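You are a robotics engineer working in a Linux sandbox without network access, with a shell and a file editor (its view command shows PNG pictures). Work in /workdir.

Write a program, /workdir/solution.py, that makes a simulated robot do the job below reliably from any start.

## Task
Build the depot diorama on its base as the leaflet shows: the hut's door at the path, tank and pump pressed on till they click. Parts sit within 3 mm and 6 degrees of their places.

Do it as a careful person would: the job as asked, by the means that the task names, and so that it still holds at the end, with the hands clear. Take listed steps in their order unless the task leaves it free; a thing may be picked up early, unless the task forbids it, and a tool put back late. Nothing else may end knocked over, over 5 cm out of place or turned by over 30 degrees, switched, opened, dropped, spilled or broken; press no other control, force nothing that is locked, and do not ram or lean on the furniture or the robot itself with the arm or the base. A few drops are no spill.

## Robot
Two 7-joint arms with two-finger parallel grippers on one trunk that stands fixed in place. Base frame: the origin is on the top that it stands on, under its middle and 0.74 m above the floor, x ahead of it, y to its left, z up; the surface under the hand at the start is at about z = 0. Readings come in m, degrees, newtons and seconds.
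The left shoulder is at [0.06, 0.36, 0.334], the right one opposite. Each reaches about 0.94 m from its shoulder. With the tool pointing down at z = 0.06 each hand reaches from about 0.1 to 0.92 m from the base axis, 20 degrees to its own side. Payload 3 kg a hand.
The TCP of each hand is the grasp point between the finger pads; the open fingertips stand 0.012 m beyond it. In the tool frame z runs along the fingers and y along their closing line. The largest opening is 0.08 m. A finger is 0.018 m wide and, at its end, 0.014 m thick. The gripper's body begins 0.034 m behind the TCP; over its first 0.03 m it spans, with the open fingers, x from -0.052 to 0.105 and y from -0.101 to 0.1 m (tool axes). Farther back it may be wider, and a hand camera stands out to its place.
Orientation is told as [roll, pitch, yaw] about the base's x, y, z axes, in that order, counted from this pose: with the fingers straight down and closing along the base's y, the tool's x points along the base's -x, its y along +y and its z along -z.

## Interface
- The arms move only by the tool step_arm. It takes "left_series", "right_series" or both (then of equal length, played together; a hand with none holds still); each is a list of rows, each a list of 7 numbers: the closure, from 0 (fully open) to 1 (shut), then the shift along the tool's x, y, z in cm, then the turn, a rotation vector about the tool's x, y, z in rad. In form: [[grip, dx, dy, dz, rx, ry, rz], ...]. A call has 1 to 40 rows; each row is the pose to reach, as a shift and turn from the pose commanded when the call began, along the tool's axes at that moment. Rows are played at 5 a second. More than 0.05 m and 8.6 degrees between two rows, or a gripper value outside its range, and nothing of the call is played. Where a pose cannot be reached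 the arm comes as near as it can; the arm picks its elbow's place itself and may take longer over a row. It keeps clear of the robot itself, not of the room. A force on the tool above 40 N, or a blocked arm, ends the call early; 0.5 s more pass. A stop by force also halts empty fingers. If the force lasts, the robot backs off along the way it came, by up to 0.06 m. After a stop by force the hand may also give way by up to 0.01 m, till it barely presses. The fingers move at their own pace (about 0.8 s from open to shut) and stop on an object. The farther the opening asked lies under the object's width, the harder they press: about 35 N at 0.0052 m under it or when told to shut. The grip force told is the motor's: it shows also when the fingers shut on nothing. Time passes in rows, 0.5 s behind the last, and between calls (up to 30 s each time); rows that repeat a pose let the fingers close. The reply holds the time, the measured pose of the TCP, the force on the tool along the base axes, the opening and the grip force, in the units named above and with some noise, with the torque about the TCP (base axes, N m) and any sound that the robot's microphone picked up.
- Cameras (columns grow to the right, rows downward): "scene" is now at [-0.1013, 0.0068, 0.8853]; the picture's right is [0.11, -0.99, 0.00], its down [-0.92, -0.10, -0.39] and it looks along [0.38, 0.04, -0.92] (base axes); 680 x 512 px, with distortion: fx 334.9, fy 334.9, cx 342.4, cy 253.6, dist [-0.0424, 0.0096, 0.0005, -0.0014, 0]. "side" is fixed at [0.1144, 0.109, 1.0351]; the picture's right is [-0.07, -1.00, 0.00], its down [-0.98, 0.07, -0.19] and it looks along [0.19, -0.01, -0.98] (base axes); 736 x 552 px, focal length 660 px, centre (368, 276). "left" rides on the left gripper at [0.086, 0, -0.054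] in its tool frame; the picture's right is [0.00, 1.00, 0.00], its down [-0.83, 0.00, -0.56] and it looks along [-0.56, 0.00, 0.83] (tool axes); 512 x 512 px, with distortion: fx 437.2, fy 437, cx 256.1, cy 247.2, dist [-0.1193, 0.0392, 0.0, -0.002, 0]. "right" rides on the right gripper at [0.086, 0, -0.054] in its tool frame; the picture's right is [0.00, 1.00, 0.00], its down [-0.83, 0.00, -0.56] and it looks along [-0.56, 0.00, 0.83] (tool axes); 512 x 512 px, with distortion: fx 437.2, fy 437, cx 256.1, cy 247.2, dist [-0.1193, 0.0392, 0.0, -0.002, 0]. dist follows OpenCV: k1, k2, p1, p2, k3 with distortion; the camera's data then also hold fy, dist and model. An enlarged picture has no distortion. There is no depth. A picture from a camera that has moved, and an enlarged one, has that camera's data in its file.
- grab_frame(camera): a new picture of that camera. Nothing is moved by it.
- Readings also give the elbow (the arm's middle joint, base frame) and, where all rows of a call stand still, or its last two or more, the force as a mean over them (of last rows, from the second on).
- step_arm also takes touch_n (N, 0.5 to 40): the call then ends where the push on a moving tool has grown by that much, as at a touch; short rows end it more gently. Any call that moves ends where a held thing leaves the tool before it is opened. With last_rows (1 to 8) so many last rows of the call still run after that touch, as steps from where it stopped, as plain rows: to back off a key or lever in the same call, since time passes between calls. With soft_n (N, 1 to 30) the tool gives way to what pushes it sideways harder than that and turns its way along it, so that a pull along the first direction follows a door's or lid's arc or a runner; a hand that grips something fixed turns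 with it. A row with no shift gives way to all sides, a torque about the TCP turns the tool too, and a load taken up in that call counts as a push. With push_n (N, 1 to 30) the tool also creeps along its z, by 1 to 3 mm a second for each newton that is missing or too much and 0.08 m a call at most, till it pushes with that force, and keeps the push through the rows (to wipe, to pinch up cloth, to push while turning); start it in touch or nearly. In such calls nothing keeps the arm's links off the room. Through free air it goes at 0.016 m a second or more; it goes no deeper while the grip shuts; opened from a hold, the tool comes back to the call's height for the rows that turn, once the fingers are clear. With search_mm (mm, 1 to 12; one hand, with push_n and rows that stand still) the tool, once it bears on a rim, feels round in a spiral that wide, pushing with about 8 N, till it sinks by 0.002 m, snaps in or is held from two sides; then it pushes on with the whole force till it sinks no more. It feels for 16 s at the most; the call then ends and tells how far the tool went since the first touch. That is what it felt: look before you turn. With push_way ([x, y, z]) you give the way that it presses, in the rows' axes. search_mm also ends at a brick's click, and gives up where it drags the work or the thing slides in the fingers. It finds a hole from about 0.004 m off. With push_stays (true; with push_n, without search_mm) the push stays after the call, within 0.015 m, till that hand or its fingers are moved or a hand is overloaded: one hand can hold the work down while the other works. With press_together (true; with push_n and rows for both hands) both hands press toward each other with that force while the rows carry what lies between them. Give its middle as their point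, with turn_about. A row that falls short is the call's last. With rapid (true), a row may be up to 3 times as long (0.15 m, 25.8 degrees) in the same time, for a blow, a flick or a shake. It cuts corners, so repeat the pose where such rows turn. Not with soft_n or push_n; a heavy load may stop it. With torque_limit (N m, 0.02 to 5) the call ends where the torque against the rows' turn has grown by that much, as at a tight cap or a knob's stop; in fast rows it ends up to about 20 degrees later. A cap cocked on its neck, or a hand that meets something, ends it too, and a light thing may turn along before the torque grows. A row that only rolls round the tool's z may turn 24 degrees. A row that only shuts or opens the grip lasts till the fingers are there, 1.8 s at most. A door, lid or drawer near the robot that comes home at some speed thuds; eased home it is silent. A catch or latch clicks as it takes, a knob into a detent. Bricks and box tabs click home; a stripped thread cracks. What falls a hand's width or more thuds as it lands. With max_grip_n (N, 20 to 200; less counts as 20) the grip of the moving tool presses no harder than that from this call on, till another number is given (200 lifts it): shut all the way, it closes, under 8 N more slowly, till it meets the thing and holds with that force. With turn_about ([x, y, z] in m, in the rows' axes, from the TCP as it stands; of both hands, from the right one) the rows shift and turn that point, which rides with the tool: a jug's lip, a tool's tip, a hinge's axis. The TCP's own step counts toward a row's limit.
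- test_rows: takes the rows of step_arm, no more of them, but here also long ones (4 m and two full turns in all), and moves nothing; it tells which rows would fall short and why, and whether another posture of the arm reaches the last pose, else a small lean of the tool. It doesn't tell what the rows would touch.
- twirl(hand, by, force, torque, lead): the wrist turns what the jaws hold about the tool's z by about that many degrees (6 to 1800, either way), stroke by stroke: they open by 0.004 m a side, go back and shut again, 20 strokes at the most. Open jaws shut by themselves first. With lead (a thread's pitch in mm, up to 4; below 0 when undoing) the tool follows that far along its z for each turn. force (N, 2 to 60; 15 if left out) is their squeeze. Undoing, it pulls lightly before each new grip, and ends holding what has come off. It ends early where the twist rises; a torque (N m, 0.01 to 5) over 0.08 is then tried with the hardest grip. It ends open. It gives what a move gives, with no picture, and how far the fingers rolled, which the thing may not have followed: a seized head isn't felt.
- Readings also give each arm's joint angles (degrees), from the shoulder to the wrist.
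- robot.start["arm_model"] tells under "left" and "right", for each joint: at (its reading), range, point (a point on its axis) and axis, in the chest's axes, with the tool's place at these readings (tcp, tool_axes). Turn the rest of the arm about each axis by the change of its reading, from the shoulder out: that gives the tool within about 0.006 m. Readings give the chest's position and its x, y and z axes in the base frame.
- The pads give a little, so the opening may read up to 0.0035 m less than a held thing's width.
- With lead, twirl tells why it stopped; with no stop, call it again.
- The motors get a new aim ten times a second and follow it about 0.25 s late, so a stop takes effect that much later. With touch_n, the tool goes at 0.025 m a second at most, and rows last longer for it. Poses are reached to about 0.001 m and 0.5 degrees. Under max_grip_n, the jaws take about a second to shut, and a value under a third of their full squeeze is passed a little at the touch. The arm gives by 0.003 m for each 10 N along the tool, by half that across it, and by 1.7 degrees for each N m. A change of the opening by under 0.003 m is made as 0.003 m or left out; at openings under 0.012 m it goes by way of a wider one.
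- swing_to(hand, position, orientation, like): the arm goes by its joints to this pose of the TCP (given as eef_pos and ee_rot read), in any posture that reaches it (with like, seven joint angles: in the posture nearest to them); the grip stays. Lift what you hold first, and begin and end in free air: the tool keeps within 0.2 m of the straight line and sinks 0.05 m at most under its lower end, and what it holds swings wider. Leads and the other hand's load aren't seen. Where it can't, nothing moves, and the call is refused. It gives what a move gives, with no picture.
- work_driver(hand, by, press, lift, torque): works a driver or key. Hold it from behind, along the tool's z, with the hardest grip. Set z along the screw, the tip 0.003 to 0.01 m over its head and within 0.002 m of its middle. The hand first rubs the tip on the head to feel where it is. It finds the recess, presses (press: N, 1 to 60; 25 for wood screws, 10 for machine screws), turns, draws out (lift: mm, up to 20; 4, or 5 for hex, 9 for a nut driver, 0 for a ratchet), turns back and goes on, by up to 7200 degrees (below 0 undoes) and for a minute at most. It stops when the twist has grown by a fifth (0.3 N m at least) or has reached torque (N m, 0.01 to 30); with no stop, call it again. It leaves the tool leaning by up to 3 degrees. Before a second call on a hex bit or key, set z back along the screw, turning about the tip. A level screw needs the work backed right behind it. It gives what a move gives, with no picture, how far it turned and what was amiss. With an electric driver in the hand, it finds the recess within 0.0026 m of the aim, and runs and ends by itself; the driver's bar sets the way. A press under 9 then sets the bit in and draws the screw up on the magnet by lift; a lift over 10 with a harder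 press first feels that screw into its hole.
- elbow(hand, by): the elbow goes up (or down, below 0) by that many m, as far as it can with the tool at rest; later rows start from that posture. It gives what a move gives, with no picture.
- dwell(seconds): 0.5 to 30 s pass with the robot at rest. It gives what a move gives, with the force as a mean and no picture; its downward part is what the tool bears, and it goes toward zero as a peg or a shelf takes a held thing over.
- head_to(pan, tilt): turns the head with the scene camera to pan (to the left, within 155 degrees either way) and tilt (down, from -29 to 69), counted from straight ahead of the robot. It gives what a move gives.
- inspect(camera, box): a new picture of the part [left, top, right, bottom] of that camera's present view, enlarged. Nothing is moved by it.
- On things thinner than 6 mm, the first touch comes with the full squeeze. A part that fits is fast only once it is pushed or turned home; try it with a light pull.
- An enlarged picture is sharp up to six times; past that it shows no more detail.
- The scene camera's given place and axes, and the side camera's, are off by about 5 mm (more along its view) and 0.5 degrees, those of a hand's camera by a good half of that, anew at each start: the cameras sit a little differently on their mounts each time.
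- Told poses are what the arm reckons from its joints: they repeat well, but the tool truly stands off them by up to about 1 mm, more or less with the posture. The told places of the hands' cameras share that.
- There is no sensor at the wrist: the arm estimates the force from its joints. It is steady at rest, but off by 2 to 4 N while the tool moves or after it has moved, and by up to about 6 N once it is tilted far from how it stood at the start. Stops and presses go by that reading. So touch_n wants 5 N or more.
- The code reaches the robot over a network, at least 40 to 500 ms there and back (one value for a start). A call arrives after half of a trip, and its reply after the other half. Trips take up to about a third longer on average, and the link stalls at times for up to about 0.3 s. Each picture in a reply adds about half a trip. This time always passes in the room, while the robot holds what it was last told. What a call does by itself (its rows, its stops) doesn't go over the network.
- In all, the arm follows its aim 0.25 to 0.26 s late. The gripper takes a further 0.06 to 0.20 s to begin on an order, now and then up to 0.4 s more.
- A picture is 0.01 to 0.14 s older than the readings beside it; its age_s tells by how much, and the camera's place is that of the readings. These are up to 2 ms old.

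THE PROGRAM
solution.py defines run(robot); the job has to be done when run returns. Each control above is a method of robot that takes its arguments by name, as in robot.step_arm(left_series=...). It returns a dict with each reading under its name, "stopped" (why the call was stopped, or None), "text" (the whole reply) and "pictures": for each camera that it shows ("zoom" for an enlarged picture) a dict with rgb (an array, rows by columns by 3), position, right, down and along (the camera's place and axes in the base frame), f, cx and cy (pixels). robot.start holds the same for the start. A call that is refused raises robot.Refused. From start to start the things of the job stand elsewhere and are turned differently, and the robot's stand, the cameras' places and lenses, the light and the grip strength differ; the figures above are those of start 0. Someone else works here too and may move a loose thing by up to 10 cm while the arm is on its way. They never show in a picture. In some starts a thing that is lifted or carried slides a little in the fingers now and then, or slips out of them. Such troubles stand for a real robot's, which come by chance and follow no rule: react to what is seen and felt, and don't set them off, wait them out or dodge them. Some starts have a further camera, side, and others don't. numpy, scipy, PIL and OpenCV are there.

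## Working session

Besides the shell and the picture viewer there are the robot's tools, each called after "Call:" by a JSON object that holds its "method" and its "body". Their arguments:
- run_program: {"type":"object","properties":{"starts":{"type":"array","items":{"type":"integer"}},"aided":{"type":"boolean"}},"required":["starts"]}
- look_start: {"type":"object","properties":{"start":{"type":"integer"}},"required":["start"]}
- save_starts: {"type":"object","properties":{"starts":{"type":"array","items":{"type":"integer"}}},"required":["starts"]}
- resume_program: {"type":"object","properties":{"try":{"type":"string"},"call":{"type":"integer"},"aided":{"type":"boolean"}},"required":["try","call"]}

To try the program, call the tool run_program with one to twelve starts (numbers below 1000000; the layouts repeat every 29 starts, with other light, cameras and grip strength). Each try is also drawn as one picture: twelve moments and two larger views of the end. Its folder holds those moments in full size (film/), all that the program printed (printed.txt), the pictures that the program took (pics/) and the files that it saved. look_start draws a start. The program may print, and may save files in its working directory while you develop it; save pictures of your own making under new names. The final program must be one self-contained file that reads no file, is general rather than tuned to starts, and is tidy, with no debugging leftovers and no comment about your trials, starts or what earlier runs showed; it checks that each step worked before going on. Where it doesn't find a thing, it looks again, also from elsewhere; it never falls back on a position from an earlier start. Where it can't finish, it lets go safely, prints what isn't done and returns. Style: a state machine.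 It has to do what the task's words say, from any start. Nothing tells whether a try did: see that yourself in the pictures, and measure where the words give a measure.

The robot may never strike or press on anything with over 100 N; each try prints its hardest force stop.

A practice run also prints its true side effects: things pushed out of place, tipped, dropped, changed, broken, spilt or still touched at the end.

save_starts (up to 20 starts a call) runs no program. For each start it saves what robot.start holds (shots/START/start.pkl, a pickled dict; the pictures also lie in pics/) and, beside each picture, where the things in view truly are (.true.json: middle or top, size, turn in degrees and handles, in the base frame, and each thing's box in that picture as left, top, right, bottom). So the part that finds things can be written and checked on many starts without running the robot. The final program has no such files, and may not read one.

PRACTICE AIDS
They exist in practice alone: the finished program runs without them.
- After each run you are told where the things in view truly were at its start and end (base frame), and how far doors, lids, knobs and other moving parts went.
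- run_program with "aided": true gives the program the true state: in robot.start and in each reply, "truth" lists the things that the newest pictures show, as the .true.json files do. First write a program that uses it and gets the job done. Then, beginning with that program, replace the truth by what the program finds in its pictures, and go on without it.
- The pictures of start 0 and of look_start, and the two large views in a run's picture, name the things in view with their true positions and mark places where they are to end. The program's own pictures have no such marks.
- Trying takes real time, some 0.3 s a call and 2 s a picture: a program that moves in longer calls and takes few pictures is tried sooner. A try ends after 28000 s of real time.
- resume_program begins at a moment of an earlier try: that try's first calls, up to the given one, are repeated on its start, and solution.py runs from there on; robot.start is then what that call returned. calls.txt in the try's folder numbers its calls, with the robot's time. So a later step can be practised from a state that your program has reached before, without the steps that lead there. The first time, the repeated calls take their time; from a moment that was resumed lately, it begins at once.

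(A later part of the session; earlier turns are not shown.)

```bash
cd /workdir; cat src/i_plan.py
```

```text
# ------------------------------------------------- grips and how to use them

NEVER = np.inf
# Where a part can be gripped: point (mm), closing line, width (mm), and the costs to seat it and to offer it so.
HOLDS = {
    **{kind: [((0, 0, 42), Y, 5, 0, NEVER), ((0, 0, 49), Y, 5, 0.4, NEVER), ((half - 18, 0, 46), Y, 5, 1.5, NEVER),
              ((half - 8, 0, 40), Y, 5, NEVER, 0), ((half - 11, 0, 28), Z, 56, NEVER, 1)]
       for kind, half in zip(WALLS, (47, 31, 47))},
    'base': [((HUT[0] + 50, HUT[1] - 34, 56), line, 14, 0, NEVER) for line in (X, Y)],
    'roof': [((0, 0, 40), Y, 22, 0, NEVER), ((0, 0, 45), X, 22, 0.2, NEVER), ((0, 0, 49.5), X, 22, 1, NEVER),
             ((0, 0, -2), Y, 61, NEVER, 1)],
    'pipe': [((0, 0, 23), Y, 10, 0, NEVER), ((0, 0, 20), Y, 10, 0.1, NEVER), ((0, 0, 17), Y, 10, 0.3, NEVER),
             ((0, 0, 11), Y, 10, NEVER, 0), ((0, 0, 4), Y, 10, NEVER, 1), ((0, 0, 35), Y, 16.4, 0.7, NEVER),
             ((0, 0, 20.5), Z, 41, NEVER, NEVER)],
    'trestle': [((0, 0, 78), Y, 46, 0, NEVER), ((13, 0, 79), Y, 46, 0.5, NEVER), ((17, 0, 55), Y, 39.8, 3, 1),
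                ((17, 0, 35), Y, 39.8, NEVER, 0), ((17, 0, 12), Y, 39.8, NEVER, 0.3)],
    'tank': [((0, 0, 21), Y, 45, 0, NEVER), ((0, 0, 31), Y, 46, 0.6, NEVER), ((0, 0, 6), Y, 45, NEVER, 0)],
    'pump': [((0, 0, 21), Y, 17.3, 0, NEVER), ((0, 0, 15), Y, 17.3, 0.3, 0), ((0, 0, 31), Y, 18.8, 0.3, NEVER),
             ((0, 0, 37), Y, 18.8, 0.8, NEVER), ((0, 0, 46), Y, 15.6, NEVER, NEVER), ((0, 0, 3), Y, 20.4, NEVER, 0.5),
             ((0, 0, 25.5), Z, 51, NEVER, NEVER)],
    'tree': [((0, 0, 99.5), Y, 21.6, 0, 0.5), ((0, 0, 27), Y, 9.8, 1, 0), ((0, 0, 12), Y, 9.8, NEVER, 0.5)],
    'pole': [((0, 0, 119), Y, 7, 0, NEVER), ((0, 0, 100), Y, 7.2, 0.5, NEVER), ((0, 0, 70), Y, 7.4, 0.3, 0)],
    'fence': [((0, 0, 37), Y, 4.8, 0, NEVER), ((0, 0, 42), Y, 4.8, 0.3, NEVER), ((12, 0, 38), Y, 4.8, 0.5, NEVER),
              ((28, 0, 40), Y, 6, 1.5, 0), ((0, 0, 38), X, 74, 2, NEVER), ((0, 0, 24), X, 74, NEVER, 0.3),
              ((14, 0, 32.5), Z, 29, NEVER, 0.8)],
}
STEADY = ('roof', 'tank', 'pump', 'trestle')
# The ways in which a part may be put down to be gripped anew, with their costs.
RESTS = {kind: [(*lies[0], 1)] * (kind not in ('roof', 'tank')) + [(Y, 0, 0 if kind in STEADY else 10)]
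         for kind, lies in LIES.items()}
FINGERTIP = np.array([(side * x, 0, z) for side in (-1, 1) for x, z in ((9, -6), (9, 9), (6.5, 12.3))]) * MM
TIP_LENGTH = FINGERTIP[:, 2].max()
MEETING, ALOFT = (0.38, 0, 0.3), 0.2
FAIR_COST, MOST_COST = 4.5, 22
ELBOW_ROOM = 0.2
CAUTIONS = (1, 0.75, 0.5)


def alike(tool, rival):
    return np.all(np.less(gap(tool, rival), (0.008, 12)))


def lean_cost(tools):
    """A cost for tools that lean; near the table also for a slanting closing line and a camera that hangs low."""
    lean = np.degrees(np.arccos(np.clip(-tools[..., 2, 2], -1, 1)))
    roll = np.degrees(np.arcsin(np.minimum(np.abs(tools[..., 2, 1]), 1)))
    lowest = (tools[..., 2, :3] @ HAND_CORNERS.T).min(-1) + tools[..., 2, 3]
    low = lean / 90 + (lean / 60) ** 3 + (roll / 14) ** 2 + 0.6 * np.maximum(-tools[..., 2, 0], 0)
    return np.where(tools[..., 2, 3] > ALOFT, np.where(lean > 115, np.inf, (lean / 90) ** 2),
                    np.where((lean > 82) | (roll > 33) | (lowest < 4 * MM), np.inf, low))


def sides(skin, margin, behind):
    """How far points in the tool's frame stand out to either finger, between the pads or so far behind them."""
    x, y, z = skin.T
    y = y[(np.abs(x) < 9 * MM + margin) & (np.abs(y) < 0.055) & (z < 12 * MM + margin) & (z > -6 * MM - behind)]
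    return np.array([-y.min(initial=0), y.max(initial=0)])


class Grip:
    """The tool's pose on a part, the width between its pads, and the width that its fingers have to pass."""

    def __init__(self, solid, pose):
        skin = apply(inverse(pose), solid.skin)
        self.pose, self.width, self.girth = pose, 2 * sides(skin, 0, 0).max(), 2 * sides(skin, 3 * MM, 1).max()
        self.lopsided = np.ptp(sides(skin, 0, 0))
        shanks = hand_boxes(self.width, self.width)[[-5, -4, -2, -1]]
        self.possible = self.girth < FULL_OPENING - 4 * MM and box_gap(HAND_BOXES, skin) > 3 * MM and box_gap(shanks, skin) > 0


class Stop:
    """The hand where it takes or leaves a part, with its postures there, backed off empty, and lifted with the part."""

    def __init__(self, tool, opening, postures, cost):
        self.tool, self.opening, self.cost = tool, opening, cost
        self.posture, self.empty, self.laden = postures


class Move:
    """One hand takes a part and brings it to a goal: its seat, the other hand, or a rest on the table."""

    def __init__(self, purpose, hand, grip, take, leave, goal, cost):
        self.purpose, self.hand, self.grip, self.cost = purpose, hand, grip, cost
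        self.take, self.leave, self.goal = take, leave, goal


class Goals:
    """Poses that a part may be brought to for one purpose, their costs, and from how high it is lowered there."""

    def __init__(self, purpose, lift, choices):
        self.purpose, self.lift, self.spurned = purpose, lift, []
        self.costs = np.array([cost for cost, _ in choices], float)
        self.poses = np.reshape([pose for _, pose in choices], (-1, 4, 4))

    def strike(self, pose):
        self.costs[np.all(self.poses == pose, (1, 2))] = np.inf

    def spurns(self, grip):
        return any(alike(grip, spurned) for spurned in self.spurned)


class Planner:
    """Chooses the hand and the grip that bring a part to its seat, by way of a rest if need be."""

    def __init__(self, rig, room, part, step, barred, offer=None, ignored=(), caution=1.0):
        """barred lists (hand, tool) that have failed; offer is the move by which a hand holds the part out.

        caution scales the margins that the arm and the hand keep.
        """
        self.rig, self.room, self.part, self.step, self.barred, self.caution = rig, room, part, step, barred, caution
        self.rooms, self.stops = {}, {}
        if offer is None:
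            self.obstacles = Obstacles(room, (part, *ignored))
            self.spaces = {hand: Space(rig, hand, self.obstacles, PARK[other(hand)]) for hand in HANDS}
        else:
            self.obstacles = Obstacles(room, (part,), [apply(offer.leave.tool, hand_skin(offer.grip.width, offer.leave.opening))])
            self.spaces = {other(offer.hand): Space(rig, other(offer.hand), self.obstacles, offer.leave.posture)}

    def grips(self, pose, goals):
        """(least cost of the move, cost, the part's pose once gripped, tool on it, width) for a part that lies so."""
        kind, found = self.part.kind, []
        poses = pose @ symmetries(kind, 15)
        lying = abs(pose[2, 2]) < 0.5 and pose[2, 3] < ALOFT
        if lying and not FOLDS[kind]:
            poses = poses @ turn(Z, np.degrees(np.arctan2(pose[2, 1], pose[2, 0])))
        pliant = (lying and not FOLDS[kind]) or (kind == 'roof' and not self.part.held)
        for point, line, width, to_seat, to_offer in HOLDS[kind]:
            cost = {'seat': to_seat, 'offer': to_offer, 'rest': min(to_seat, to_offer, 2)}[goals.purpose]
            point, along = np.multiply(point, MM), X if line is Z else -Z
            square = frame(np.c_[np.cross(line, along), line, along])
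            gripped, extras = self.squeezed(poses, point, line) if pliant else (poses, 0)
            flips = () if cost is NEVER else (0, 180) if point[0] or line is Z else (0,)
            tilts = [0] if line is Z and not FOLDS[kind] else np.arange(-180, 180, 7.5)
            for tilt, flip in itertools.product(tilts, flips):
                grip = shift(*point) @ turn(line, tilt) @ square @ turn(Z, flip) @ shift(z=-3 * MM)
                costs = cost + extras + lean_cost(gripped @ grip)
                later = (lean_cost(goals.poses @ grip) + goals.costs).min(initial=np.inf)
                found += [(c + later, c, p, grip, width * MM) for c, p in zip(costs, gripped) if c + later < np.inf]
        return sorted(found, key=lambda option: option[0])

    def rough_grips(self, pose):
        """Like grips, but across the part anywhere and from any side: such a grip only serves to shift it."""
        solid, found = self.part.solid, []
        x, y = pose[:2, np.linalg.norm(pose[:2, :3], axis=0).argmax()]
        middle = shift(*apply(pose, solid.centre)) @ turn(Z, np.degrees(np.arctan2(y, x)))
        yaws, asides = range(0, 360, 90 if self.part.kind in FLAT else 15), np.linspace(-0.75, 0.75, 13) * solid.radius
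        for yaw, aside, tilt in itertools.product(yaws, asides, (-26, -20, -12, 0, 12, 24, 35, 44)):
            tool = middle @ turn(Z, yaw) @ frame(DOWN, aside * X) @ turn(Y, tilt) @ shift(z=-3 * MM)
            grip = Grip(solid, inverse(pose) @ tool)
            cost = lean_cost(tool) + (grip.girth - grip.width + grip.lopsided) / (2 * MM) + abs(aside) / 0.02
            found += [(cost, cost, pose, grip.pose, grip.width)] * bool(grip.width > 4 * MM and grip.lopsided < 8 * MM)
        return sorted(found, key=lambda option: option[0])

    def squeezed(self, poses, point, line):
        """The poses into which closing fingers can turn a part that lies loose, and their costs."""
        axis, pivot = poses[0, :3, 2], apply(poses[0], point)
        if line is Z:
            return about(pivot, swing_onto(axis, axis * [1, 1, 0])) @ poses, 5 * abs(axis[2])
        skews = np.array([0, -12, 12, -24, 24, -36, 36])
        costs = (skews / 16) ** 2 + np.abs(skews) * self.part.solid.radius
        return np.vstack([about(pivot, turn(Z, skew)) @ poses for skew in skews]), np.repeat(costs, len(poses))

    def off_floor(self, tool, width):
        """A tool slid up along its pads till the fingertips clear the floor, or None if they would miss the part."""
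        tips = apply(tool, np.vstack([FINGERTIP + (0, side * (width / 2 + y), 0) for side in (-1, 1) for y in (0, 0.018)]))
        up = unit(Z - tool[2, 1] * tool[:3, 1])
        rise = max((self.room.level(tips) + 1.3 * MM - tips[:, 2]).max(), 0) / up[2]
        overlap = ((FINGERTIP - 3 * MM * Z) @ tool[:3, :3].T @ -up).max() - rise
        return shift(*up * rise) @ tool if overlap > 0.8 * MM else None

    def hand_room(self, tool, grip, lift):
        """The opening with which the hand fits in at a pose, and a cost for the tightness; or None."""
        corners, least = apply(tool, HAND_CORNERS), 4 * MM * self.caution
        body = min((corners[:, 2] - self.room.level(corners)).min(), self.obstacles.to_wall(corners).min())
        if body < least:
            return None
        near = self.obstacles.near(apply(tool, -0.07 * Z), 0.17)
        near = apply(inverse(tool), near[near[:, 2] > self.room.level(tool[:3, 3]) + 0.8 * MM])
        swept = np.array([[0, 0, -BACK_OFF], [0, 0, 0]])
        for share in (0, 0.5, 1) if tool[2, 2] > -0.99 else (0,):
            body = body > least and min(body, box_gap(HAND_BOXES + swept, near - tool[2, :3] * lift * share))
        for play in (6 * MM, 4 * MM, 2.5 * MM, 1.3 * MM) if body > least else ():
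            opening = min(grip.girth + 2 * play, FULL_OPENING)
            fingers = hand_boxes(grip.width, opening)[len(HAND_BOXES):] + swept
            if box_gap(fingers, near, 3 * MM) > min(0.6 * play, 2 * MM) * self.caution:
                return opening, 120 * max(0.016 - body, 0) + max(3 * MM / play - 0.7, 0)
        return None

    def stop(self, hand, tool, grip, lift):
        """How a hand would stand at a pose, or None if it can't."""
        key, lift = (tool.round(4).tobytes(), self.caution), lift - LIFT * (1 - self.caution)
        if np.linalg.norm(apply(tool, -TOOL_LENGTH * Z) - self.rig.arms[hand].shoulder) > 0.8:
            return None
        if key not in self.rooms:
            self.rooms[key] = self.hand_room(tool, grip, lift)
        if (hand, key) not in self.stops:
            self.stops[hand, key] = self.rooms[key] and self.stand(hand, tool, lift, *self.rooms[key])
        return self.stops[hand, key]

    def stand(self, hand, tool, lift, opening, tightness):
        """The stop at a pose in the easiest posture from which the arm can back off and lift, or None."""
        space, shares = self.spaces[hand], np.linspace(0.25, 1, 4)
        failures = sum(h == hand and alike(t, tool) for h, t in self.barred)
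        for posture, cost in list(zip(*space.postures(tool, least=0.012 * self.caution)))[:12:int(3 * self.caution)]:
            empty = space.arm.follow(posture, [tool @ shift(z=-BACK_OFF * share) for share in shares])
            laden = space.arm.follow(posture, [shift(z=lift * share) @ tool for share in shares])
            if empty is not None and laden is not None and space.gaps(np.r_[empty, laden])[0].min() > 0.012 * self.caution:
                cost += tightness + 2 * failures + 6 * max(0.2 - space.arm.spare(np.r_[empty, laden]).min(), 0)
                return Stop(tool, opening, (posture, empty[-1], laden[-1]), cost)
        return None

    def best_leave(self, hand, grip, goals, bound=np.inf):
        """(cost, stop, goal) of the cheapest of the goals that a hand can reach with a grip."""
        best = bound, None, None
        tools = goals.poses @ grip.pose
        costs = lean_cost(tools) + goals.costs
        for k in np.argsort(costs, kind='stable')[:40]:
            stop = self.stop(hand, tools[k], grip, goals.lift) if costs[k] + 0.25 < best[0] else None
            if stop and costs[k] + stop.cost < best[0]:
                best = costs[k] + stop.cost, stop, goals.poses[k]
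        return best

    def best_move(self, pose, goals, bound, hands=HANDS):
        """The cheapest move of the part from a pose to one of the goals, or None if none is under the bound."""
        best, options = None, self.rough_grips(pose) if goals.purpose == 'shift' else self.grips(pose, goals)
        for least, cost, gripped, grip, width in options[:1500]:
            if least + 0.6 >= bound:
                break
            tool = self.off_floor(gripped @ grip, width)
            grip = None if tool is None else Grip(self.part.solid, inverse(gripped) @ tool)
            if grip is None or not grip.possible or goals.spurns(grip.pose):
                continue
            if abs(grip.width - width) > max(1.3 * MM, 3 * SLACK[self.part.kind]):
                continue
            before = Grip(self.part.solid, inverse(pose) @ tool)
            before.width = grip.width
            for hand in sorted(self.spaces.keys() & hands):
                take = self.stop(hand, tool, before, LIFT)
                if take and least + take.cost + 0.25 < bound:
                    more, leave, goal = self.best_leave(hand, grip, goals, bound - cost - take.cost)
                    if leave:
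                        bound = cost + take.cost + more
                        best = Move(goals.purpose, hand, grip, take, leave, goal, bound)
        return best

    def open_places(self, *shunned):
        """(cost, place, level) of open places on the table or a board, away from shunned points."""
        solid, middle = self.part.solid, self.room.base.centre[1]
        spots = lattice((0.12, middle - 0.55), (0.56, middle + 0.45), 0.02).reshape(-1, 2) @ np.eye(2, 3)
        levels = self.room.level(spots[:, None] + lathe([(solid.radius + 0.015, 0)], sides=8))
        tall = self.obstacles.points[self.obstacles.points[:, 2] > 0.011]
        room = cKDTree(tall[:, :2]).query(spots[:, :2])[0]
        reaches = np.array([np.linalg.norm((spots - s.arm.shoulder)[:, :2], axis=1) for s in self.spaces.values()])
        costs = 20 * np.maximum(0.13 - room, 0) + 6 * np.maximum(np.abs(reaches - 0.48) - 0.14, 0).sum(0)
        costs[(np.ptp(levels, axis=1) > 0) | (room < 0.7 * solid.radius + 0.015)] = np.inf
        for point in shunned:
            costs[np.linalg.norm(spots - point, axis=1) < ELBOW_ROOM] = np.inf
        for _ in range(4):
            k = costs.argmin()
            if costs[k] < np.inf:
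                yield costs[k], spots[k], levels[k, 0]
            costs[np.linalg.norm(spots - spots[k], axis=1) < 0.12] = np.inf

    def rests(self, *shunned):
        """The part lying or standing in an open place."""
        kind = self.part.kind
        ways = [(cost, turn(Z, yaw) @ turn(axis, angle) @ roll) for axis, angle, cost in RESTS[kind]
                for roll in (symmetries(kind, 90) if angle else [np.eye(4)]) for yaw in range(0, 360, 45)]
        return Goals('rest', LIFT, [(cost + more, set_on(self.part.solid, way, place, level))
                                    for cost, place, level in self.open_places(*shunned) for more, way in ways])

    def shifts(self, pose):
        """The part in an open place, tilted as in a pose."""
        attitude = frame(pose[:3, :3])
        return Goals('shift', LIFT, [(cost, set_on(self.part.solid, turn(Z, yaw) @ attitude, place, level + MM))
                                     for cost, place, level in self.open_places() for yaw in range(0, 360, 45)])

    def seats(self):
        """The part on its seat in each turn that looks alike, and short of it for a grip that leaves no room."""
        seat, depth = self.room.named(self.step.support).pose @ self.step.seat, self.step.depth
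        return Goals('seat', depth + LIFT, [(cost, shift(z=depth * short) @ seat @ copy)
                                            for short, cost in ((0, 0), (0.25, 2), (0.5, 3))
                                            for copy in symmetries(self.part.kind, 30)])

    def offers(self, giver):
        """The part in the air between the arms, with its top toward the hand that is to take it."""
        lean = X if giver == 'left' else -X
        return Goals('offer', LIFT, [((tilt / 90) ** 2, shift(*MEETING) @ turn(lean, tilt) @ turn(Z, yaw) @ shift(*-self.part.solid.centre))
                                     for tilt in (15, 45, 75) for yaw in range(0, 360, 90 if FOLDS[self.part.kind] else 45)])

    def takeover(self, offer, bound):
        """The cheapest move by which the other hand seats a part that is held out, or None."""
        after = Planner(self.rig, self.room, self.part, self.step, self.barred, offer, caution=self.caution)
        return after.best_move(offer.goal, self.seats(), bound)

    def handover(self, pose, bound):
        """The cheapest move that holds the part out so that the other hand can seat it, or None."""
        best = None
        for giver in HANDS:
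            offers, taker = self.offers(giver), self.rig.arms[other(giver)]
            near = np.linalg.norm(self.seats().poses[0, :2, 3] - taker.shoulder[:2]) < 0.85
            for attempt in range(8 * near):
                move = self.best_move(pose, offers, bound - 1, [giver])
                if move is None:
                    break
                then = self.takeover(move, bound - move.cost)
                if then:
                    move.cost += then.cost
                    best, bound = move, move.cost
                    break
                offers.strike(move.goal)
                offers.spurned += [move.grip.pose] * (attempt > 1)
        return best

    def onward(self, pose, bound):
        """The move that seats the part from a pose, or hands it over if that is easier; or None."""
        direct = self.best_move(pose, self.seats(), min(bound, 3 * FAIR_COST))
        if len(self.spaces) < 2 or (direct and direct.cost < FAIR_COST):
            return direct
        return self.handover(pose, direct.cost if direct else bound) or direct

    def by_way_of(self, goals, rival=None):
        """A move to one of the goals from which the part goes on more easily than by a rival move, else that one."""
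        fallback, bound = rival, rival.cost if rival else MOST_COST + FAIR_COST
        for _ in range(4):
            move = self.best_move(self.part.pose, goals, bound - FAIR_COST)
            if move is None or self.onward(move.goal, bound - move.cost):
                return move or fallback
            fallback = fallback or move
            goals.strike(move.goal)
        return fallback

    def plan(self):
        """The next move for the part, or None."""
        best = self.onward(self.part.pose, MOST_COST)
        if len(self.spaces) < 2 or (best and best.cost < 2 * FAIR_COST):
            return best
        return self.by_way_of(self.rests(), best)

    def shifting(self):
        """The move that takes the part as it lies to an open place, or None."""
        return self.by_way_of(self.shifts(self.part.pose))

    def clearing(self):
        """A loose neighbour that keeps the hands from the part, and the move that stands it aside; or None."""
        for thing in self.room.parts:
            near = thing.found and np.linalg.norm(thing.centre - self.part.centre) < ELBOW_ROOM
            if not near or thing is self.part or thing.built or thing.kind not in STEADY:
                continue
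            if Planner(self.rig, self.room, self.part, self.step, self.barred, None, [thing], self.caution).plan():
                mover = Planner(self.rig, self.room, thing, self.step, self.barred, caution=self.caution)
                rests = mover.rests(self.part.centre)
                rests.costs += 5 * (rests.poses[:, 2, 2] < 0.9)
                move = mover.best_move(thing.pose, rests, MOST_COST)
                if move:
                    return thing, move
        return None

    def delivery(self, planned, grip):
        """The move for a part as it truly sits in the hand: as planned if it can be, else the next best; or None."""
        hand = planned.hand
        kept, offers = lambda: Goals(planned.purpose, LIFT, [(0, planned.goal)]), lambda: self.offers(hand)
        choices = {'seat': (self.seats, offers), 'offer': (offers,), None: ()}.get(planned.purpose, (kept,))
        choices += (self.rests, lambda: self.shifts(frame(DOWN) @ inverse(grip.pose)))
        for make, caution in itertools.product(choices, CAUTIONS):
            goals, self.caution = make(), caution
            goals.costs += 1.5 * np.any(goals.poses != planned.goal, (1, 2))
            for _ in range(6):
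                cost, leave, goal = self.best_leave(hand, grip, goals)
                move = Move(goals.purpose, hand, grip, planned.take, leave, goal, cost)
                if leave and (goals.purpose != 'offer' or self.takeover(move, MOST_COST)):
                    return move
                goals.strike(goal)
        return None

    def stroking(self, purpose, strokes, leans):
        """The cheapest move that sets shut fingertips on a point and takes them along a way; or None.

        strokes lists (cost, point, way), and leans lists (cost, degrees).
        """
        tries = [(cost + more, shift(*point) @ turn(Z, yaw) @ turn(Y, lean) @ frame(DOWN, TIP_LENGTH * Z), way)
                 for cost, point, way in strokes for more, lean in leans for yaw in range(0, 360, 30)]
        best, bound, shut = None, np.inf, Grip(self.part.solid, shift(x=1))
        for (cost, tool, way), hand in itertools.product(cheapest(tries, 6000), HANDS):
            if cost + 0.5 > bound:
                break
            stops = (self.stop(hand, shift(*way * share) @ tool, shut, LIFT) for share in (0, 0.5, 1))
            stops = list(itertools.takewhile(bool, stops))
            if len(stops) == 3 and cost + max(stop.cost for stop in stops) < bound:
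                bound = cost + max(stop.cost for stop in stops)
                best = Move(purpose, hand, shut, stops[0], stops[-1], shift(*way) @ self.part.pose, bound)
        return best

    def pressing(self):
        """The move that sets shut fingertips on top of the part, or None."""
        top = apply(self.part.pose, self.part.solid.high[2] * Z)
        return self.stroking('press', [(0, top, np.zeros(3))], [(lean / 5, lean) for lean in (0, 15, 30)])

    def crowding(self, place):
        """How much the things round a place hem a hand in."""
        points = self.obstacles.near(place, 0.25)
        points = points[points[:, 2] > self.room.level(place) + 0.012] - place
        free = np.linalg.norm(points[:, :2], axis=1) - 0.6 * np.minimum(points[:, 2], 0.12)
        sectors = (np.arctan2(points[:, 1], points[:, 0]) * 4 / np.pi).round() % 8
        gaps = [free[sectors == k].min(initial=1) for k in range(8)] + [self.obstacles.to_wall(place) - 0.07] * 3
        return sum((max(0.11 - room, 0) / 0.05) ** 2 for room in gaps)

    def ways_free(self, skin):
        """Straight ways along which the part, with its skin where it is, can slide without meeting anything."""
        skin = skin + 2 * MM * Z
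        least = self.room.overlap(self.part, skin, 0) + 0.002
        for heading in lathe([(1, 0)], sides=24):
            for length in np.arange(0.005, 0.07, 0.005):
                if self.room.overlap(self.part, skin + heading * length, 0) > least:
                    break
                if length > 0.018:
                    yield heading * length

    def dragging(self):
        """The move by which the fingertips drag the part, as it lies, to where it has more room; or None."""
        skin, centre = apply(self.part.pose, self.part.solid.skin), self.part.centre
        around = cKDTree(skin[:, :2]).query_ball_point(skin[:, :2], 5 * MM)
        tops = skin[skin[:, 2] > [skin[near, 2].max() - 2.5 * MM for near in around]]
        tops = tops[np.unique(np.round(tops / 0.02), axis=0, return_index=True)[1]]
        ways = [(self.crowding(centre + way), way) for way in self.ways_free(skin)]
        strokes = [(cost + 30 * np.linalg.norm((top - centre - unit(way) * 0.01)[:2]), top, way)
                   for cost, way in cheapest(ways, 40) for top in tops]
        return self.stroking('drag', strokes, [(abs(lean) / 20, lean) for lean in (0, 20, -20, 35, 50)])
```

```bash
cd /workdir; cat src/a_head.py src/b_shapes.py
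```

```text
"""Builds the depot diorama in the order of its leaflet.

The kit is found in the head and hand cameras by matching solid models of its
parts. Each part is picked, measured in the hand, aimed at its seat by sight
and eased home by touch. A state machine (class Builder) runs the steps and
checks each of them.
"""
import collections
import contextlib
import copy
import enum
import itertools

import cv2
import numpy as np
from scipy.sparse.csgraph import dijkstra
from scipy.spatial import ConvexHull, cKDTree
from scipy.spatial.distance import cdist
from scipy.spatial.transform import Rotation

MM = 0.001
HANDS = ('left', 'right')
X, Y, Z = np.eye(3)
DICE = np.random.default_rng(0)
inverse = np.linalg.inv


# ---------------------------------------------------------------- geometry

def unit(v):
    v = np.asarray(v, float)
    return v / (np.linalg.norm(v, axis=-1, keepdims=True) + 1e-12)


def frame(rot=None, at=(0, 0, 0)):
    pose = np.eye(4)
    if rot is not None:
        pose[:3, :3] = rot
    pose[:3, 3] = at
    return pose


def shift(x=0.0, y=0.0, z=0.0):
    return frame(at=(x, y, z))


def turn(axis, degrees):
    return frame(cv2.Rodrigues(unit(axis) * np.radians(degrees))[0])


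def apply(pose, points):
    return np.asarray(points) @ pose[:3, :3].T + pose[:3, 3]


def from_twist(v):
    return frame(cv2.Rodrigues(np.array(v[3:6], float))[0], v[:3])


def to_twist(pose):
    return np.r_[pose[:3, 3], Rotation.from_matrix(pose[:3, :3]).as_rotvec()]


def gap(a, b):
    """Distance (m) and angle (degrees) between two poses."""
    v = to_twist(inverse(a) @ b)
    return np.linalg.norm(v[:3]), np.degrees(np.linalg.norm(v[3:]))


def blend(a, b, share):
    return a @ from_twist(to_twist(inverse(a) @ b) * share)


def angle_between(u, v):
    return np.degrees(np.arccos(np.clip(unit(u) @ unit(v), -1, 1)))


def swing_onto(u, v):
    """The smallest turn that takes direction u to direction v."""
    axis = np.cross(unit(u), unit(v))
    if np.linalg.norm(axis) < 1e-9:
        axis = np.cross(u, X if abs(unit(u)[0]) < 0.9 else Y)
    return turn(axis, angle_between(u, v))


def about(point, rotation):
    return frame(at=point) @ rotation @ frame(at=-np.asarray(point))


def other(hand):
    return HANDS[1 - HANDS.index(hand)]
# ------------------------------------------------------ solid models (in mm)

# Colour of a face that looks up, on a scale where the bare table is 128 grey.
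PAINT = {
    'table': (128, 128, 128), 'ground': (114, 96, 70), 'grass': (68, 83, 49),
    'stone': (114, 110, 104), 'post': (56, 45, 33), 'plinth': (50, 39, 31),
    'hole': (21, 13, 8), 'steel': (116, 113, 111), 'board': (57, 71, 89),
    'holder': (96, 77, 50), 'wall': (142, 132, 104), 'frame': (160, 157, 153),
    'glass': (35, 40, 43), 'door': (42, 63, 42), 'tile': (96, 47, 38),
    'gable': (130, 118, 89), 'brick': (94, 62, 46), 'iron': (33, 33, 34),
    'timber': (69, 55, 41), 'tank': (71, 99, 120), 'hoop': (34, 37, 40), 'bore': (14, 24, 32),
    'red': (118, 42, 38), 'cream': (166, 158, 144), 'picket': (146, 142, 135),
    'fir': (33, 49, 29), 'bark': (53, 44, 36), 'foot': (90, 86, 78),
    'paper': (180, 175, 170), 'figure': (86, 73, 52), 'rubber': (44, 44, 45), 'robot': (150, 150, 152),
}
MATERIALS = list(PAINT)
ALBEDO = np.array([PAINT[m] for m in MATERIALS], float)
FILM = 0.02


def block(x, y, z):
    return np.array(list(itertools.product(x, y, z)), float)


def slab(cx, cy, wx, wy, z0, z1):
    return block((cx - wx / 2, cx + wx / 2), (cy - wy / 2, cy + wy / 2), (z0, z1))


def lathe(profile, cx=0.0, cy=0.0, sides=16):
    a = np.arange(sides) * 2 * np.pi / sides
    widen = 2 / (1 + np.cos(np.pi / sides))
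    return np.vstack([np.c_[cx + widen * r * np.cos(a), cy + widen * r * np.sin(a),
                            np.full(sides, z)] for r, z in profile])


def prism(outline, z0, z1):
    outline = np.reshape(outline, (-1, 2))
    return np.vstack([np.c_[outline, np.full(len(outline), z)] for z in (z0, z1)])


def rod(a, b, radius):
    a, b = np.array(a, float), np.array(b, float)
    along = lathe([(radius, 0), (radius, np.linalg.norm(b - a))], sides=6)
    return apply(swing_onto(Z, b - a), along) + a


def fan(material, outline, z):
    """A painted patch of any star shape, as thin triangles."""
    rim = np.reshape(outline, (-1, 2))
    return [(material, prism([rim.mean(0), p, q], z - FILM, z))
            for p, q in zip(rim, np.roll(rim, 1, 0))]


class Solid:
    """A rigid body made of coloured convex pieces."""

    def __init__(self, pieces, spacing=3.0):
        self.pieces, self.hulls, self.materials, self.spacing = pieces, [], [], spacing * MM
        planes, edges, normals = [], [], []
        for material, points in pieces:
            points = np.unique(np.round(points, 4), axis=0) * MM
            hull = ConvexHull(points)
            _, first, face = np.unique(np.round(hull.equations * [1, 1, 1, 100], 3) + 0.0, axis=0,
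                                       return_index=True, return_inverse=True)
            for i, k in itertools.product(range(len(face)), range(3)):
                j = hull.neighbors[i, k]
                if i < j and face[i] != face[j]:
                    edges.append(points[np.delete(hull.simplices[i], k)])
                    normals.append(hull.equations[[i, j], :3])
            planes.append(hull.equations[first])
            self.hulls.append(hull)
            self.materials.append(MATERIALS.index(material))
        self.materials = np.array(self.materials)
        self.corners = [h.points[h.vertices] for h in self.hulls]
        self.planes = np.vstack(planes)
        self.plane_count = np.array([len(p) for p in planes])
        self.plane_start = np.cumsum(self.plane_count) - self.plane_count
        edges, normals = np.array(edges), np.array(normals)
        long_enough = np.linalg.norm(edges[:, 0] - edges[:, 1], axis=1) > 0.3 * MM
        self.edges, self.edge_normals = edges[long_enough], normals[long_enough]
        self.centres = np.array([(c.min(0) + c.max(0)) / 2 for c in self.corners])
        self.radii = np.array([np.linalg.norm(c - m, axis=1).max()
                               for c, m in zip(self.corners, self.centres)])
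        points = np.vstack(self.corners)
        self.outer = points[ConvexHull(points).vertices]
        self.low, self.high = points.min(0), points.max(0)
        self.centre = (self.low + self.high) / 2
        self.radius = np.linalg.norm(points - self.centre, axis=1).max()
        self._skin = None

    def cast(self, origin, rays):
        """First hits of unit rays: their indices, depths, materials and normals."""
        to = self.centre - origin
        near = np.flatnonzero(to @ to - (rays @ to) ** 2 <= self.radius ** 2)
        to = self.centres - origin
        ray, piece = np.nonzero((to * to).sum(1) - (rays[near] @ to.T) ** 2 <= self.radii ** 2)
        if not len(ray):
            return ray, np.zeros(0), ray, np.zeros((0, 3))
        ray, count = near[ray], self.plane_count[piece]
        start = np.cumsum(count) - count
        plane = np.arange(count.sum()) + np.repeat(self.plane_start[piece] - start, count)
        slope = np.einsum('ij,ij->i', self.planes[plane, :3], rays[np.repeat(ray, count)])
        slope[slope == 0] = 1e-12
        depth = -(self.planes[:, :3] @ origin + self.planes[:, 3])[plane] / slope
        entering = np.where(slope < 0, depth, -np.inf)
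        enter = np.maximum.reduceat(entering, start)
        leave = np.minimum.reduceat(np.where(slope > 0, depth, np.inf), start)
        face = np.maximum.reduceat(np.where(entering == np.repeat(enter, count), plane, -1), start)
        hit = np.flatnonzero((enter < leave) & (enter > 0))
        hit = hit[np.lexsort((enter[hit], ray[hit]))]
        hit = hit[np.unique(ray[hit], return_index=True)[1]]
        return ray[hit], enter[hit], self.materials[piece[hit]], self.planes[face[hit], :3]

    def distance(self, points):
        """A lower bound of the points' distance from the body; below 0 inside."""
        beyond = points @ self.planes[:, :3].T + self.planes[:, 3]
        return np.maximum.reduceat(beyond, self.plane_start, axis=1).min(1)

    @property
    def sparse(self):
        return self.skin[::len(self.skin) // 80 + 1]

    @property
    def skin(self):
        """Points spread over the surface."""
        if self._skin is None:
            points = []
            for hull in self.hulls:
                for a, b, c in hull.points[hull.simplices]:
                    n, m = (int(np.linalg.norm(v - a) / self.spacing * 1.5) + 1 for v in (b, c))
                    u, v = np.meshgrid(np.linspace(0, 1, n + 1), np.linspace(0, 1, m + 1))
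                    inside = u + v <= 1 + 1e-9
                    points.append(a + np.outer(u[inside], b - a) + np.outer(v[inside], c - a))
            points = np.vstack(points)
            points = points[np.argsort(-np.linalg.norm(points - self.centre, axis=1))]
            cells = np.round(points / self.spacing).astype(int)
            self._skin = points[np.unique(cells, axis=0, return_index=True)[1]]
        return self._skin


GROUND = 24.0
HUT = (-62.0, 42.0)
TOWER = (62.0, 56.0)
PUMP_PIN = (28.2, -28.0)
TREE_HOLE = (104.0, -6.0)
POLE_SOCKET = (-116.0, -34.0)
FENCE_SEATS = ((2.2, -82.0), (92.2, -82.0))
SQUARE = list(itertools.product((-1, 1), repeat=2))
LAWNS = (
    '-38.8 -84 -34.6 -92.1 -22 -94.7 -7.6 -95 8.1 -95.8 20 -93 34.4 -91.9 39.6 -87.9 41.8 -83.7 '
    '40.6 -80.3 31.5 -76.7 9.1 -72.6 -7 -72.2 -31.2 -76.9 -38.2 -80.5',
    '133.8 -83.9 120.5 -76.6 98.9 -71.8 72.8 -73.9 56.4 -76.1 48.4 -79.8 49.8 -84.3 56.8 -91.7 '
    '71.2 -93.1 83.2 -95.2 99 -96.1 112.6 -94.8',
    '-115.2 -22.5 -126.4 -26.2 -131.3 -33 -134 -40 -136 -47.8 -133.2 -56.5 -126.8 -69.4 '
    '-119.9 -74.2 -113.3 -73.8 -110 -70.4 -106.2 -63.5 -101.8 -57.7 -102.8 -47.8 -102.5 -39.2 '
    '-104.9 -31.6 -109.2 -24.4',
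    '-119.9 -74.2 -127.7 -77.2 -128.8 -80.6 -131.8 -84.2 -129.7 -87.8 -126.3 -91.2 -115.7 -94.8 '
    '-109.3 -94.8 -101.9 -93.2 -95.6 -88.2 -91.9 -84.1 -93.8 -80.4 -102.2 -75.4 -113.3 -73.8',
    '112.6 27 95.3 23.8 90.2 13 83.1 4.9 83 -20.7 89.2 -30.4 96.7 -38.4 103.6 -44.1 113.1 -45.2 '
    '120.3 -37.6 129.4 -32 133.8 -20.7 135.4 -7.7 131.8 4 129.2 16.2 119.9 19.8',
    '115.8 93.7 109.1 93 102.2 90.7 96.8 86.3 91.8 79.9 91.8 71.9 96.8 61 102.1 53 116.3 50.4 '
    '122.3 53.6 132.2 64.5 130.8 72.3 130.8 79.5 127.8 85.7',
    '6.1 95.4 0.7 92.8 -2.4 88.6 -4.6 76.9 -4.8 69.7 -2.8 63.4 5.7 58 10.9 57.2 19.2 64 21 69.5 '
    '20.4 82.3 18.2 87.6 15.5 91.2 10.3 95.6')


def make_base():
    paint, ring, hole = (GROUND + k * FILM for k in (1, 2, 3))
    pieces = [('plinth', slab(0, 0, 280, 204, 0, 10)), ('ground', slab(0, 0, 274, 198, 10, GROUND)),
              ('stone', slab(*HUT, 94.2, 62.2, GROUND, paint)),
              ('stone', slab(*PUMP_PIN, 36.3, 26.2, GROUND, paint)),
              ('steel', lathe([(3.5, GROUND), (3.5, GROUND + 9.5), (2.5, GROUND + 11)], *PUMP_PIN)),
              ('ground', lathe([(7.5, paint), (7.5, ring)], *POLE_SOCKET)),
              ('hole', slab(*POLE_SOCKET, 12.6, 8.6, ring, hole))]
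    pieces += [('stone', slab(HUT[0], -2.45 - 14.02 * k, 22.2, 11.3, GROUND, paint)) for k in range(7)]
    for lawn in LAWNS:
        pieces += fan('grass', [float(v) for v in lawn.split()], paint)
    holes = [(TOWER[0] + 17 * a, TOWER[1] + 17 * b, 3.25) for a, b in SQUARE]
    holes += [(x + side, y, 3.25) for x, y in FENCE_SEATS for side in (-28, 28)]
    for x, y, r in holes + [(*TREE_HOLE, 5.1)]:
        pieces += [('ground', lathe([(r + 1.55, paint), (r + 1.55, ring)], x, y)),
                   ('hole', lathe([(r, ring), (r, hole)], x, y))]
    for a, b in SQUARE:
        for xs, ys in (((-7, 7), (2.8, 7)), ((2.8, 7), (-7, 2.8)), ((-2.8, 2.8), (-2.8, 2.8)),
                       ((-7, -2.8), (-7, -2.8))):
            pieces.append(('post', block(HUT[0] + a * (50 + np.array(xs)),
                                         HUT[1] + b * (34 + np.array(ys)), (GROUND, 68))))
    return Solid(pieces, 4)


def make_wall(length, windows):
    def painted(material, x, width, z0, z1, layer):
        return material, slab(x, 0, width, 5 + 0.2 * layer, z0, z1)
    pieces = [('wall', slab(0, 0, length, 5, 0, 56))]
    for x in windows:
        pieces.append(painted('frame', x, 20, 21, 43, 1))
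        pieces += [painted('glass', x + 4.6 * a, 7.8, 27.6 + 5.1 * b, 36.4 + 5.1 * b, 2)
                   for a, b in SQUARE]
    if not windows:
        pieces += [painted('frame', 0, 26, 1, 48.5, 1), painted('door', 0, 21.5, 1, 46, 2)]
    return Solid(pieces)


def make_roof():
    def section(points, half):
        return np.array([(x, y, z) for x in (-half, half) for y, z in points], float)
    pieces = [('gable', section([(-39, 8), (39, 8), (0, 31)], 55)),
              ('gable', slab(0, 0, 93, 61, 0, 8)),
              ('brick', slab(0, 0, 22, 22, 22, 48)),
              ('hole', lathe([(5.3, 48), (5.3, 48 + FILM)]))]
    pieces += [('tile', section([(s * 40, 7.4), (s * 40.6, 8.5), (0, 32.3), (0, 31)], 56.5)) for s in (-1, 1)]
    return Solid(pieces)


def make_trestle():
    pieces = [('timber', slab(0, 0, 46, 46, 72, 84)),
              ('steel', lathe([(3.5, 84), (3.5, 93.5), (2.5, 95)]))]
    for a, b in SQUARE:
        pieces.append(('timber', lathe([(1.7, 0), (2.9, 2), (2.9, 72)], 17 * a, 17 * b, 10)))
        pieces += [('timber', rod((17 * a, 17 * b, 22), (x, y, 68), 1))
                   for x, y in ((-17 * a, 17 * b), (17 * a, -17 * b))]
    return Solid(pieces)


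def make_tank():
    pieces = [('tank', lathe([(22.2, 0), (22.2, 33)], sides=32)),
              ('tank', lathe([(23, 33), (23, 34.2), (0.5, 42)], sides=32)),
              ('bore', lathe([(4, -FILM), (4, 0)]))]
    pieces += [('hoop', lathe([(22.5, z - 0.75), (22.5, z + 0.75)], sides=32)) for z in (14, 22.2, 30.4)]
    return Solid(pieces)


def make_pump():
    return Solid([('red', lathe([(10.2, 0), (10.2, 4.5), (8.5, 6.5)])),
                  ('red', lathe([(8.5, 6.5), (8.5, 30.5)])),
                  ('cream', lathe([(8.65, 22.5), (8.65, 27.5)])),
                  ('red', lathe([(8.5, 30.5), (9.4, 31.7), (9.4, 36.5), (4, 39.5)])),
                  ('cream', lathe([(3, 39.5), (6.3, 41.3), (7.8, 45), (6.2, 49), (2, 51)], sides=12)),
                  ('hole', lathe([(4, -FILM), (4, 0)]))], 2)


def make_pipe():
    return Solid([('iron', lathe([(3.6, 0), (5, 1.8), (5, 34)])),
                  ('iron', lathe([(8.2, 34), (8.2, 35.7), (0.8, 41)]))], 2)


def make_tree():
    tiers = [('fir', lathe([(23 - 3.05 * k, 48 + 12 * k), (0.3, 78 + 12 * k)])) for k in range(5)]
    return Solid([('bark', lathe([(3.7, 0), (4.9, 1.8), (4.9, 48)]))] + tiers)


def make_pole():
    foot = np.vstack([slab(0, 0, 10.4, 6.4, 0, 22.5), slab(0, 0, 12, 6.4, 1, 21.5), slab(0, 0, 10.4, 8, 1, 21.5)])
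    pieces = [('foot', foot), ('bark', lathe([(3.9, 22.5), (3.3, 140)]))]
    for width, z, stands in ((40, 130, (10, 17)), (30, 116, (5, 12))):
        pieces.append(('bark', slab(0, 0, width, 4, z - 2, z + 2)))
        pieces += [('picket', lathe([(1.3, z + 2), (2, z + 4.5), (1, z + 7.5)], s * x, 0, 6))
                   for x in stands for s in (-1, 1)]
    return Solid(pieces, 2)


def make_fence():
    pieces = [('picket', lathe([(1.8, 0), (3, 1.8), (3, 48.2), (1.8, 50)], x, 0)) for x in (-28, 28)]
    pieces += [('picket', slab(0, 0, 70, 3, z, z + 3)) for z in (23, 37)]
    outline = ((-2, 18), (2, 18), (2, 44), (0, 47), (-2, 44))
    for k in (-5, -3, -2, -1, 0, 1, 2, 3, 5):
        pieces.append(('picket', np.array([(7 * k + x, y, z) for x, z in outline for y in (-2.4, 2.4)])))
    return Solid(pieces, 2)


def make_board(holders):
    a = np.radians(np.arange(0, 91, 30))
    rim = [(sx * (80 + 10 * c), sy * (140 + 10 * s)) for sx, sy in SQUARE for c, s in zip(np.cos(a), np.sin(a))]
    return Solid([('board', prism(rim, 0, 8))] + [('holder', slab(x, y, wx, wy, 8, top))
                                                  for x, y, wx, wy, top in holders], 4)


def make_leaflet():
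    face = shift(0, -96, 1) @ turn(X, 62)
    prop = np.array([(x, y, z) for x in (-210, 210) for y, z in ((-93, 0), (45, 262), (96, 0))], float)
    figures = (((74, 11), (168, 11), (168, 79), (74, 79)), ((-92, 32), (-10, 13), (13, 49), (-10, 72), (-72, 78)),
               ((-201, 209), (-143, 194), (-128, 220), (-183, 231)))
    return Solid([('paper', prop), ('paper', apply(face, block((-210, 210), (0, 300), (-2, 0))))]
                 + [('figure', apply(face, prism(outline, 0, FILM))) for outline in figures], 10)


def make_mast():
    post = np.vstack([slab(8, 0, 32, 26, 90, 91), slab(-165, 0, 32, 26, 850, 851)])
    return Solid([('robot', piece) for piece in (lathe([(50, 0), (50, 50)]), post, block((-120, 72), (-28, 28), (50, 97)),
                                                 block((-170, -70), (-50, 50), (850, 950)))], 8)


def make_fingers(opening):
    """Both fingers in the tool's frame, so many mm apart."""
    tip = [(s * x, z) for x, z in ((8.8, -5.6), (8.8, 8.4), (7.7, 10.7), (5.6, 12.2)) for s in (-1, 1)]
    pad, back = (np.array([(x, y, z) for x, z in tip for y in ys]) for ys in ((0, 9.45), (9.45, 14.2)))
    shank = np.vstack([block((-8.8, 8.8), (8.4, 14.2), (-5.6,)), block((-10.4, 10.4), (19, 25.5), (-24,))])
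    pieces = [('rubber', pad), ('robot', back), ('robot', shank),
              ('robot', block((-10.4, 10.4), (12, 25.5), (-35, -24)))]
    return Solid([(material, (points + (0, opening / 2, 0)) * (1, side, 1))
                  for material, points in pieces for side in (-1, 1)])


WALLS = ('window wall', 'end wall', 'door wall')
FIXTURES = ('base', 'yard board', 'hut board', 'leaflet')
BOARD_TOP = 8
HOLDERS = {'hut board': (('window wall', 0, 126), ('end wall', 0, 74), ('door wall', 0, 22), ('end wall', 0, -30)),
           'yard board': (('pole', -52, 122), ('fence', -38, -62), ('fence', -38, -122))}
SOLIDS = {
    'base': make_base(), 'window wall': make_wall(94, (-22, 22)), 'door wall': make_wall(94, ()),
    'end wall': make_wall(62, (0,)), 'roof': make_roof(), 'pipe': make_pipe(),
    'trestle': make_trestle(), 'tank': make_tank(), 'pump': make_pump(), 'tree': make_tree(),
    'pole': make_pole(), 'fence': make_fence(), 'leaflet': make_leaflet(),
    'hut board': make_board([(0, y + s, 50, 6, 20.4) for _, _, y in HOLDERS['hut board'] for s in (-6.3, 6.3)]),
    'yard board': make_board([(-52, 122, 30, 26, 24), (48, 116, 26, 26, 22), (52, -122, 26, 26, 22),
                              (-38, -62, 76, 16, 20), (-38, -122, 76, 16, 20)]),
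}
PALM = Solid([('robot', block((-21, 21), (-101, 101), (-112, -35)))])
TABLE = Solid([('table', block((-100, 800), (-1500, 1500), (-30, 0)))])
MAST = make_mast()

# In how many turns about its own axis a thing looks alike; 0 for round things.
FOLDS = {**dict.fromkeys(SOLIDS, 2), **dict.fromkeys(('pipe', 'tank', 'pump', 'tree'), 0), 'trestle': 4,
         **dict.fromkeys(FIXTURES, 1)}
# The ways in which a thing can lie, beside standing upright.
LIES = {'pipe': ((Y, 85.5),), 'pump': ((Y, 91.4),), 'trestle': ((Y, 87.5), (Y, 154)),
        'tank': ((Y, 88.6), (Y, 161), (Y, 180)), 'tree': ((Y, 107), (Y, 68)), 'pole': ((X, 90),), 'fence': ((X, 90),),
        'roof': ((X, 126), (Y, 90), (X, 180)), **dict.fromkeys(WALLS, ((X, 90),))}
# What a thing is recognised by: a board with its parts, the leaflet by its lowest figures.
LOOKS = {**SOLIDS, 'leaflet': Solid(SOLIDS['leaflet'].pieces[2:4] + [('paper', block((-92, 168), (-96, -95), (0, 1)))]),
         **{board: Solid(SOLIDS[board].pieces + [(material, points + (x, y, BOARD_TOP)) for kind, x, y in holders
                                                 for material, points in SOLIDS[kind].pieces])
            for board, holders in HOLDERS.items()}}


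def symmetries(kind, step):
    return np.array([turn(Z, yaw) for yaw in range(0, 360, 360 // FOLDS[kind] if FOLDS[kind] else step)])


# What may point up in a thing at rest, in its own frame.
UPS = {kind: np.vstack([turn(*lie)[2] @ symmetries(kind, 2) for lie in ((Y, 0), *LIES.get(kind, ()))])[:, :3]
       for kind in SOLIDS}
```

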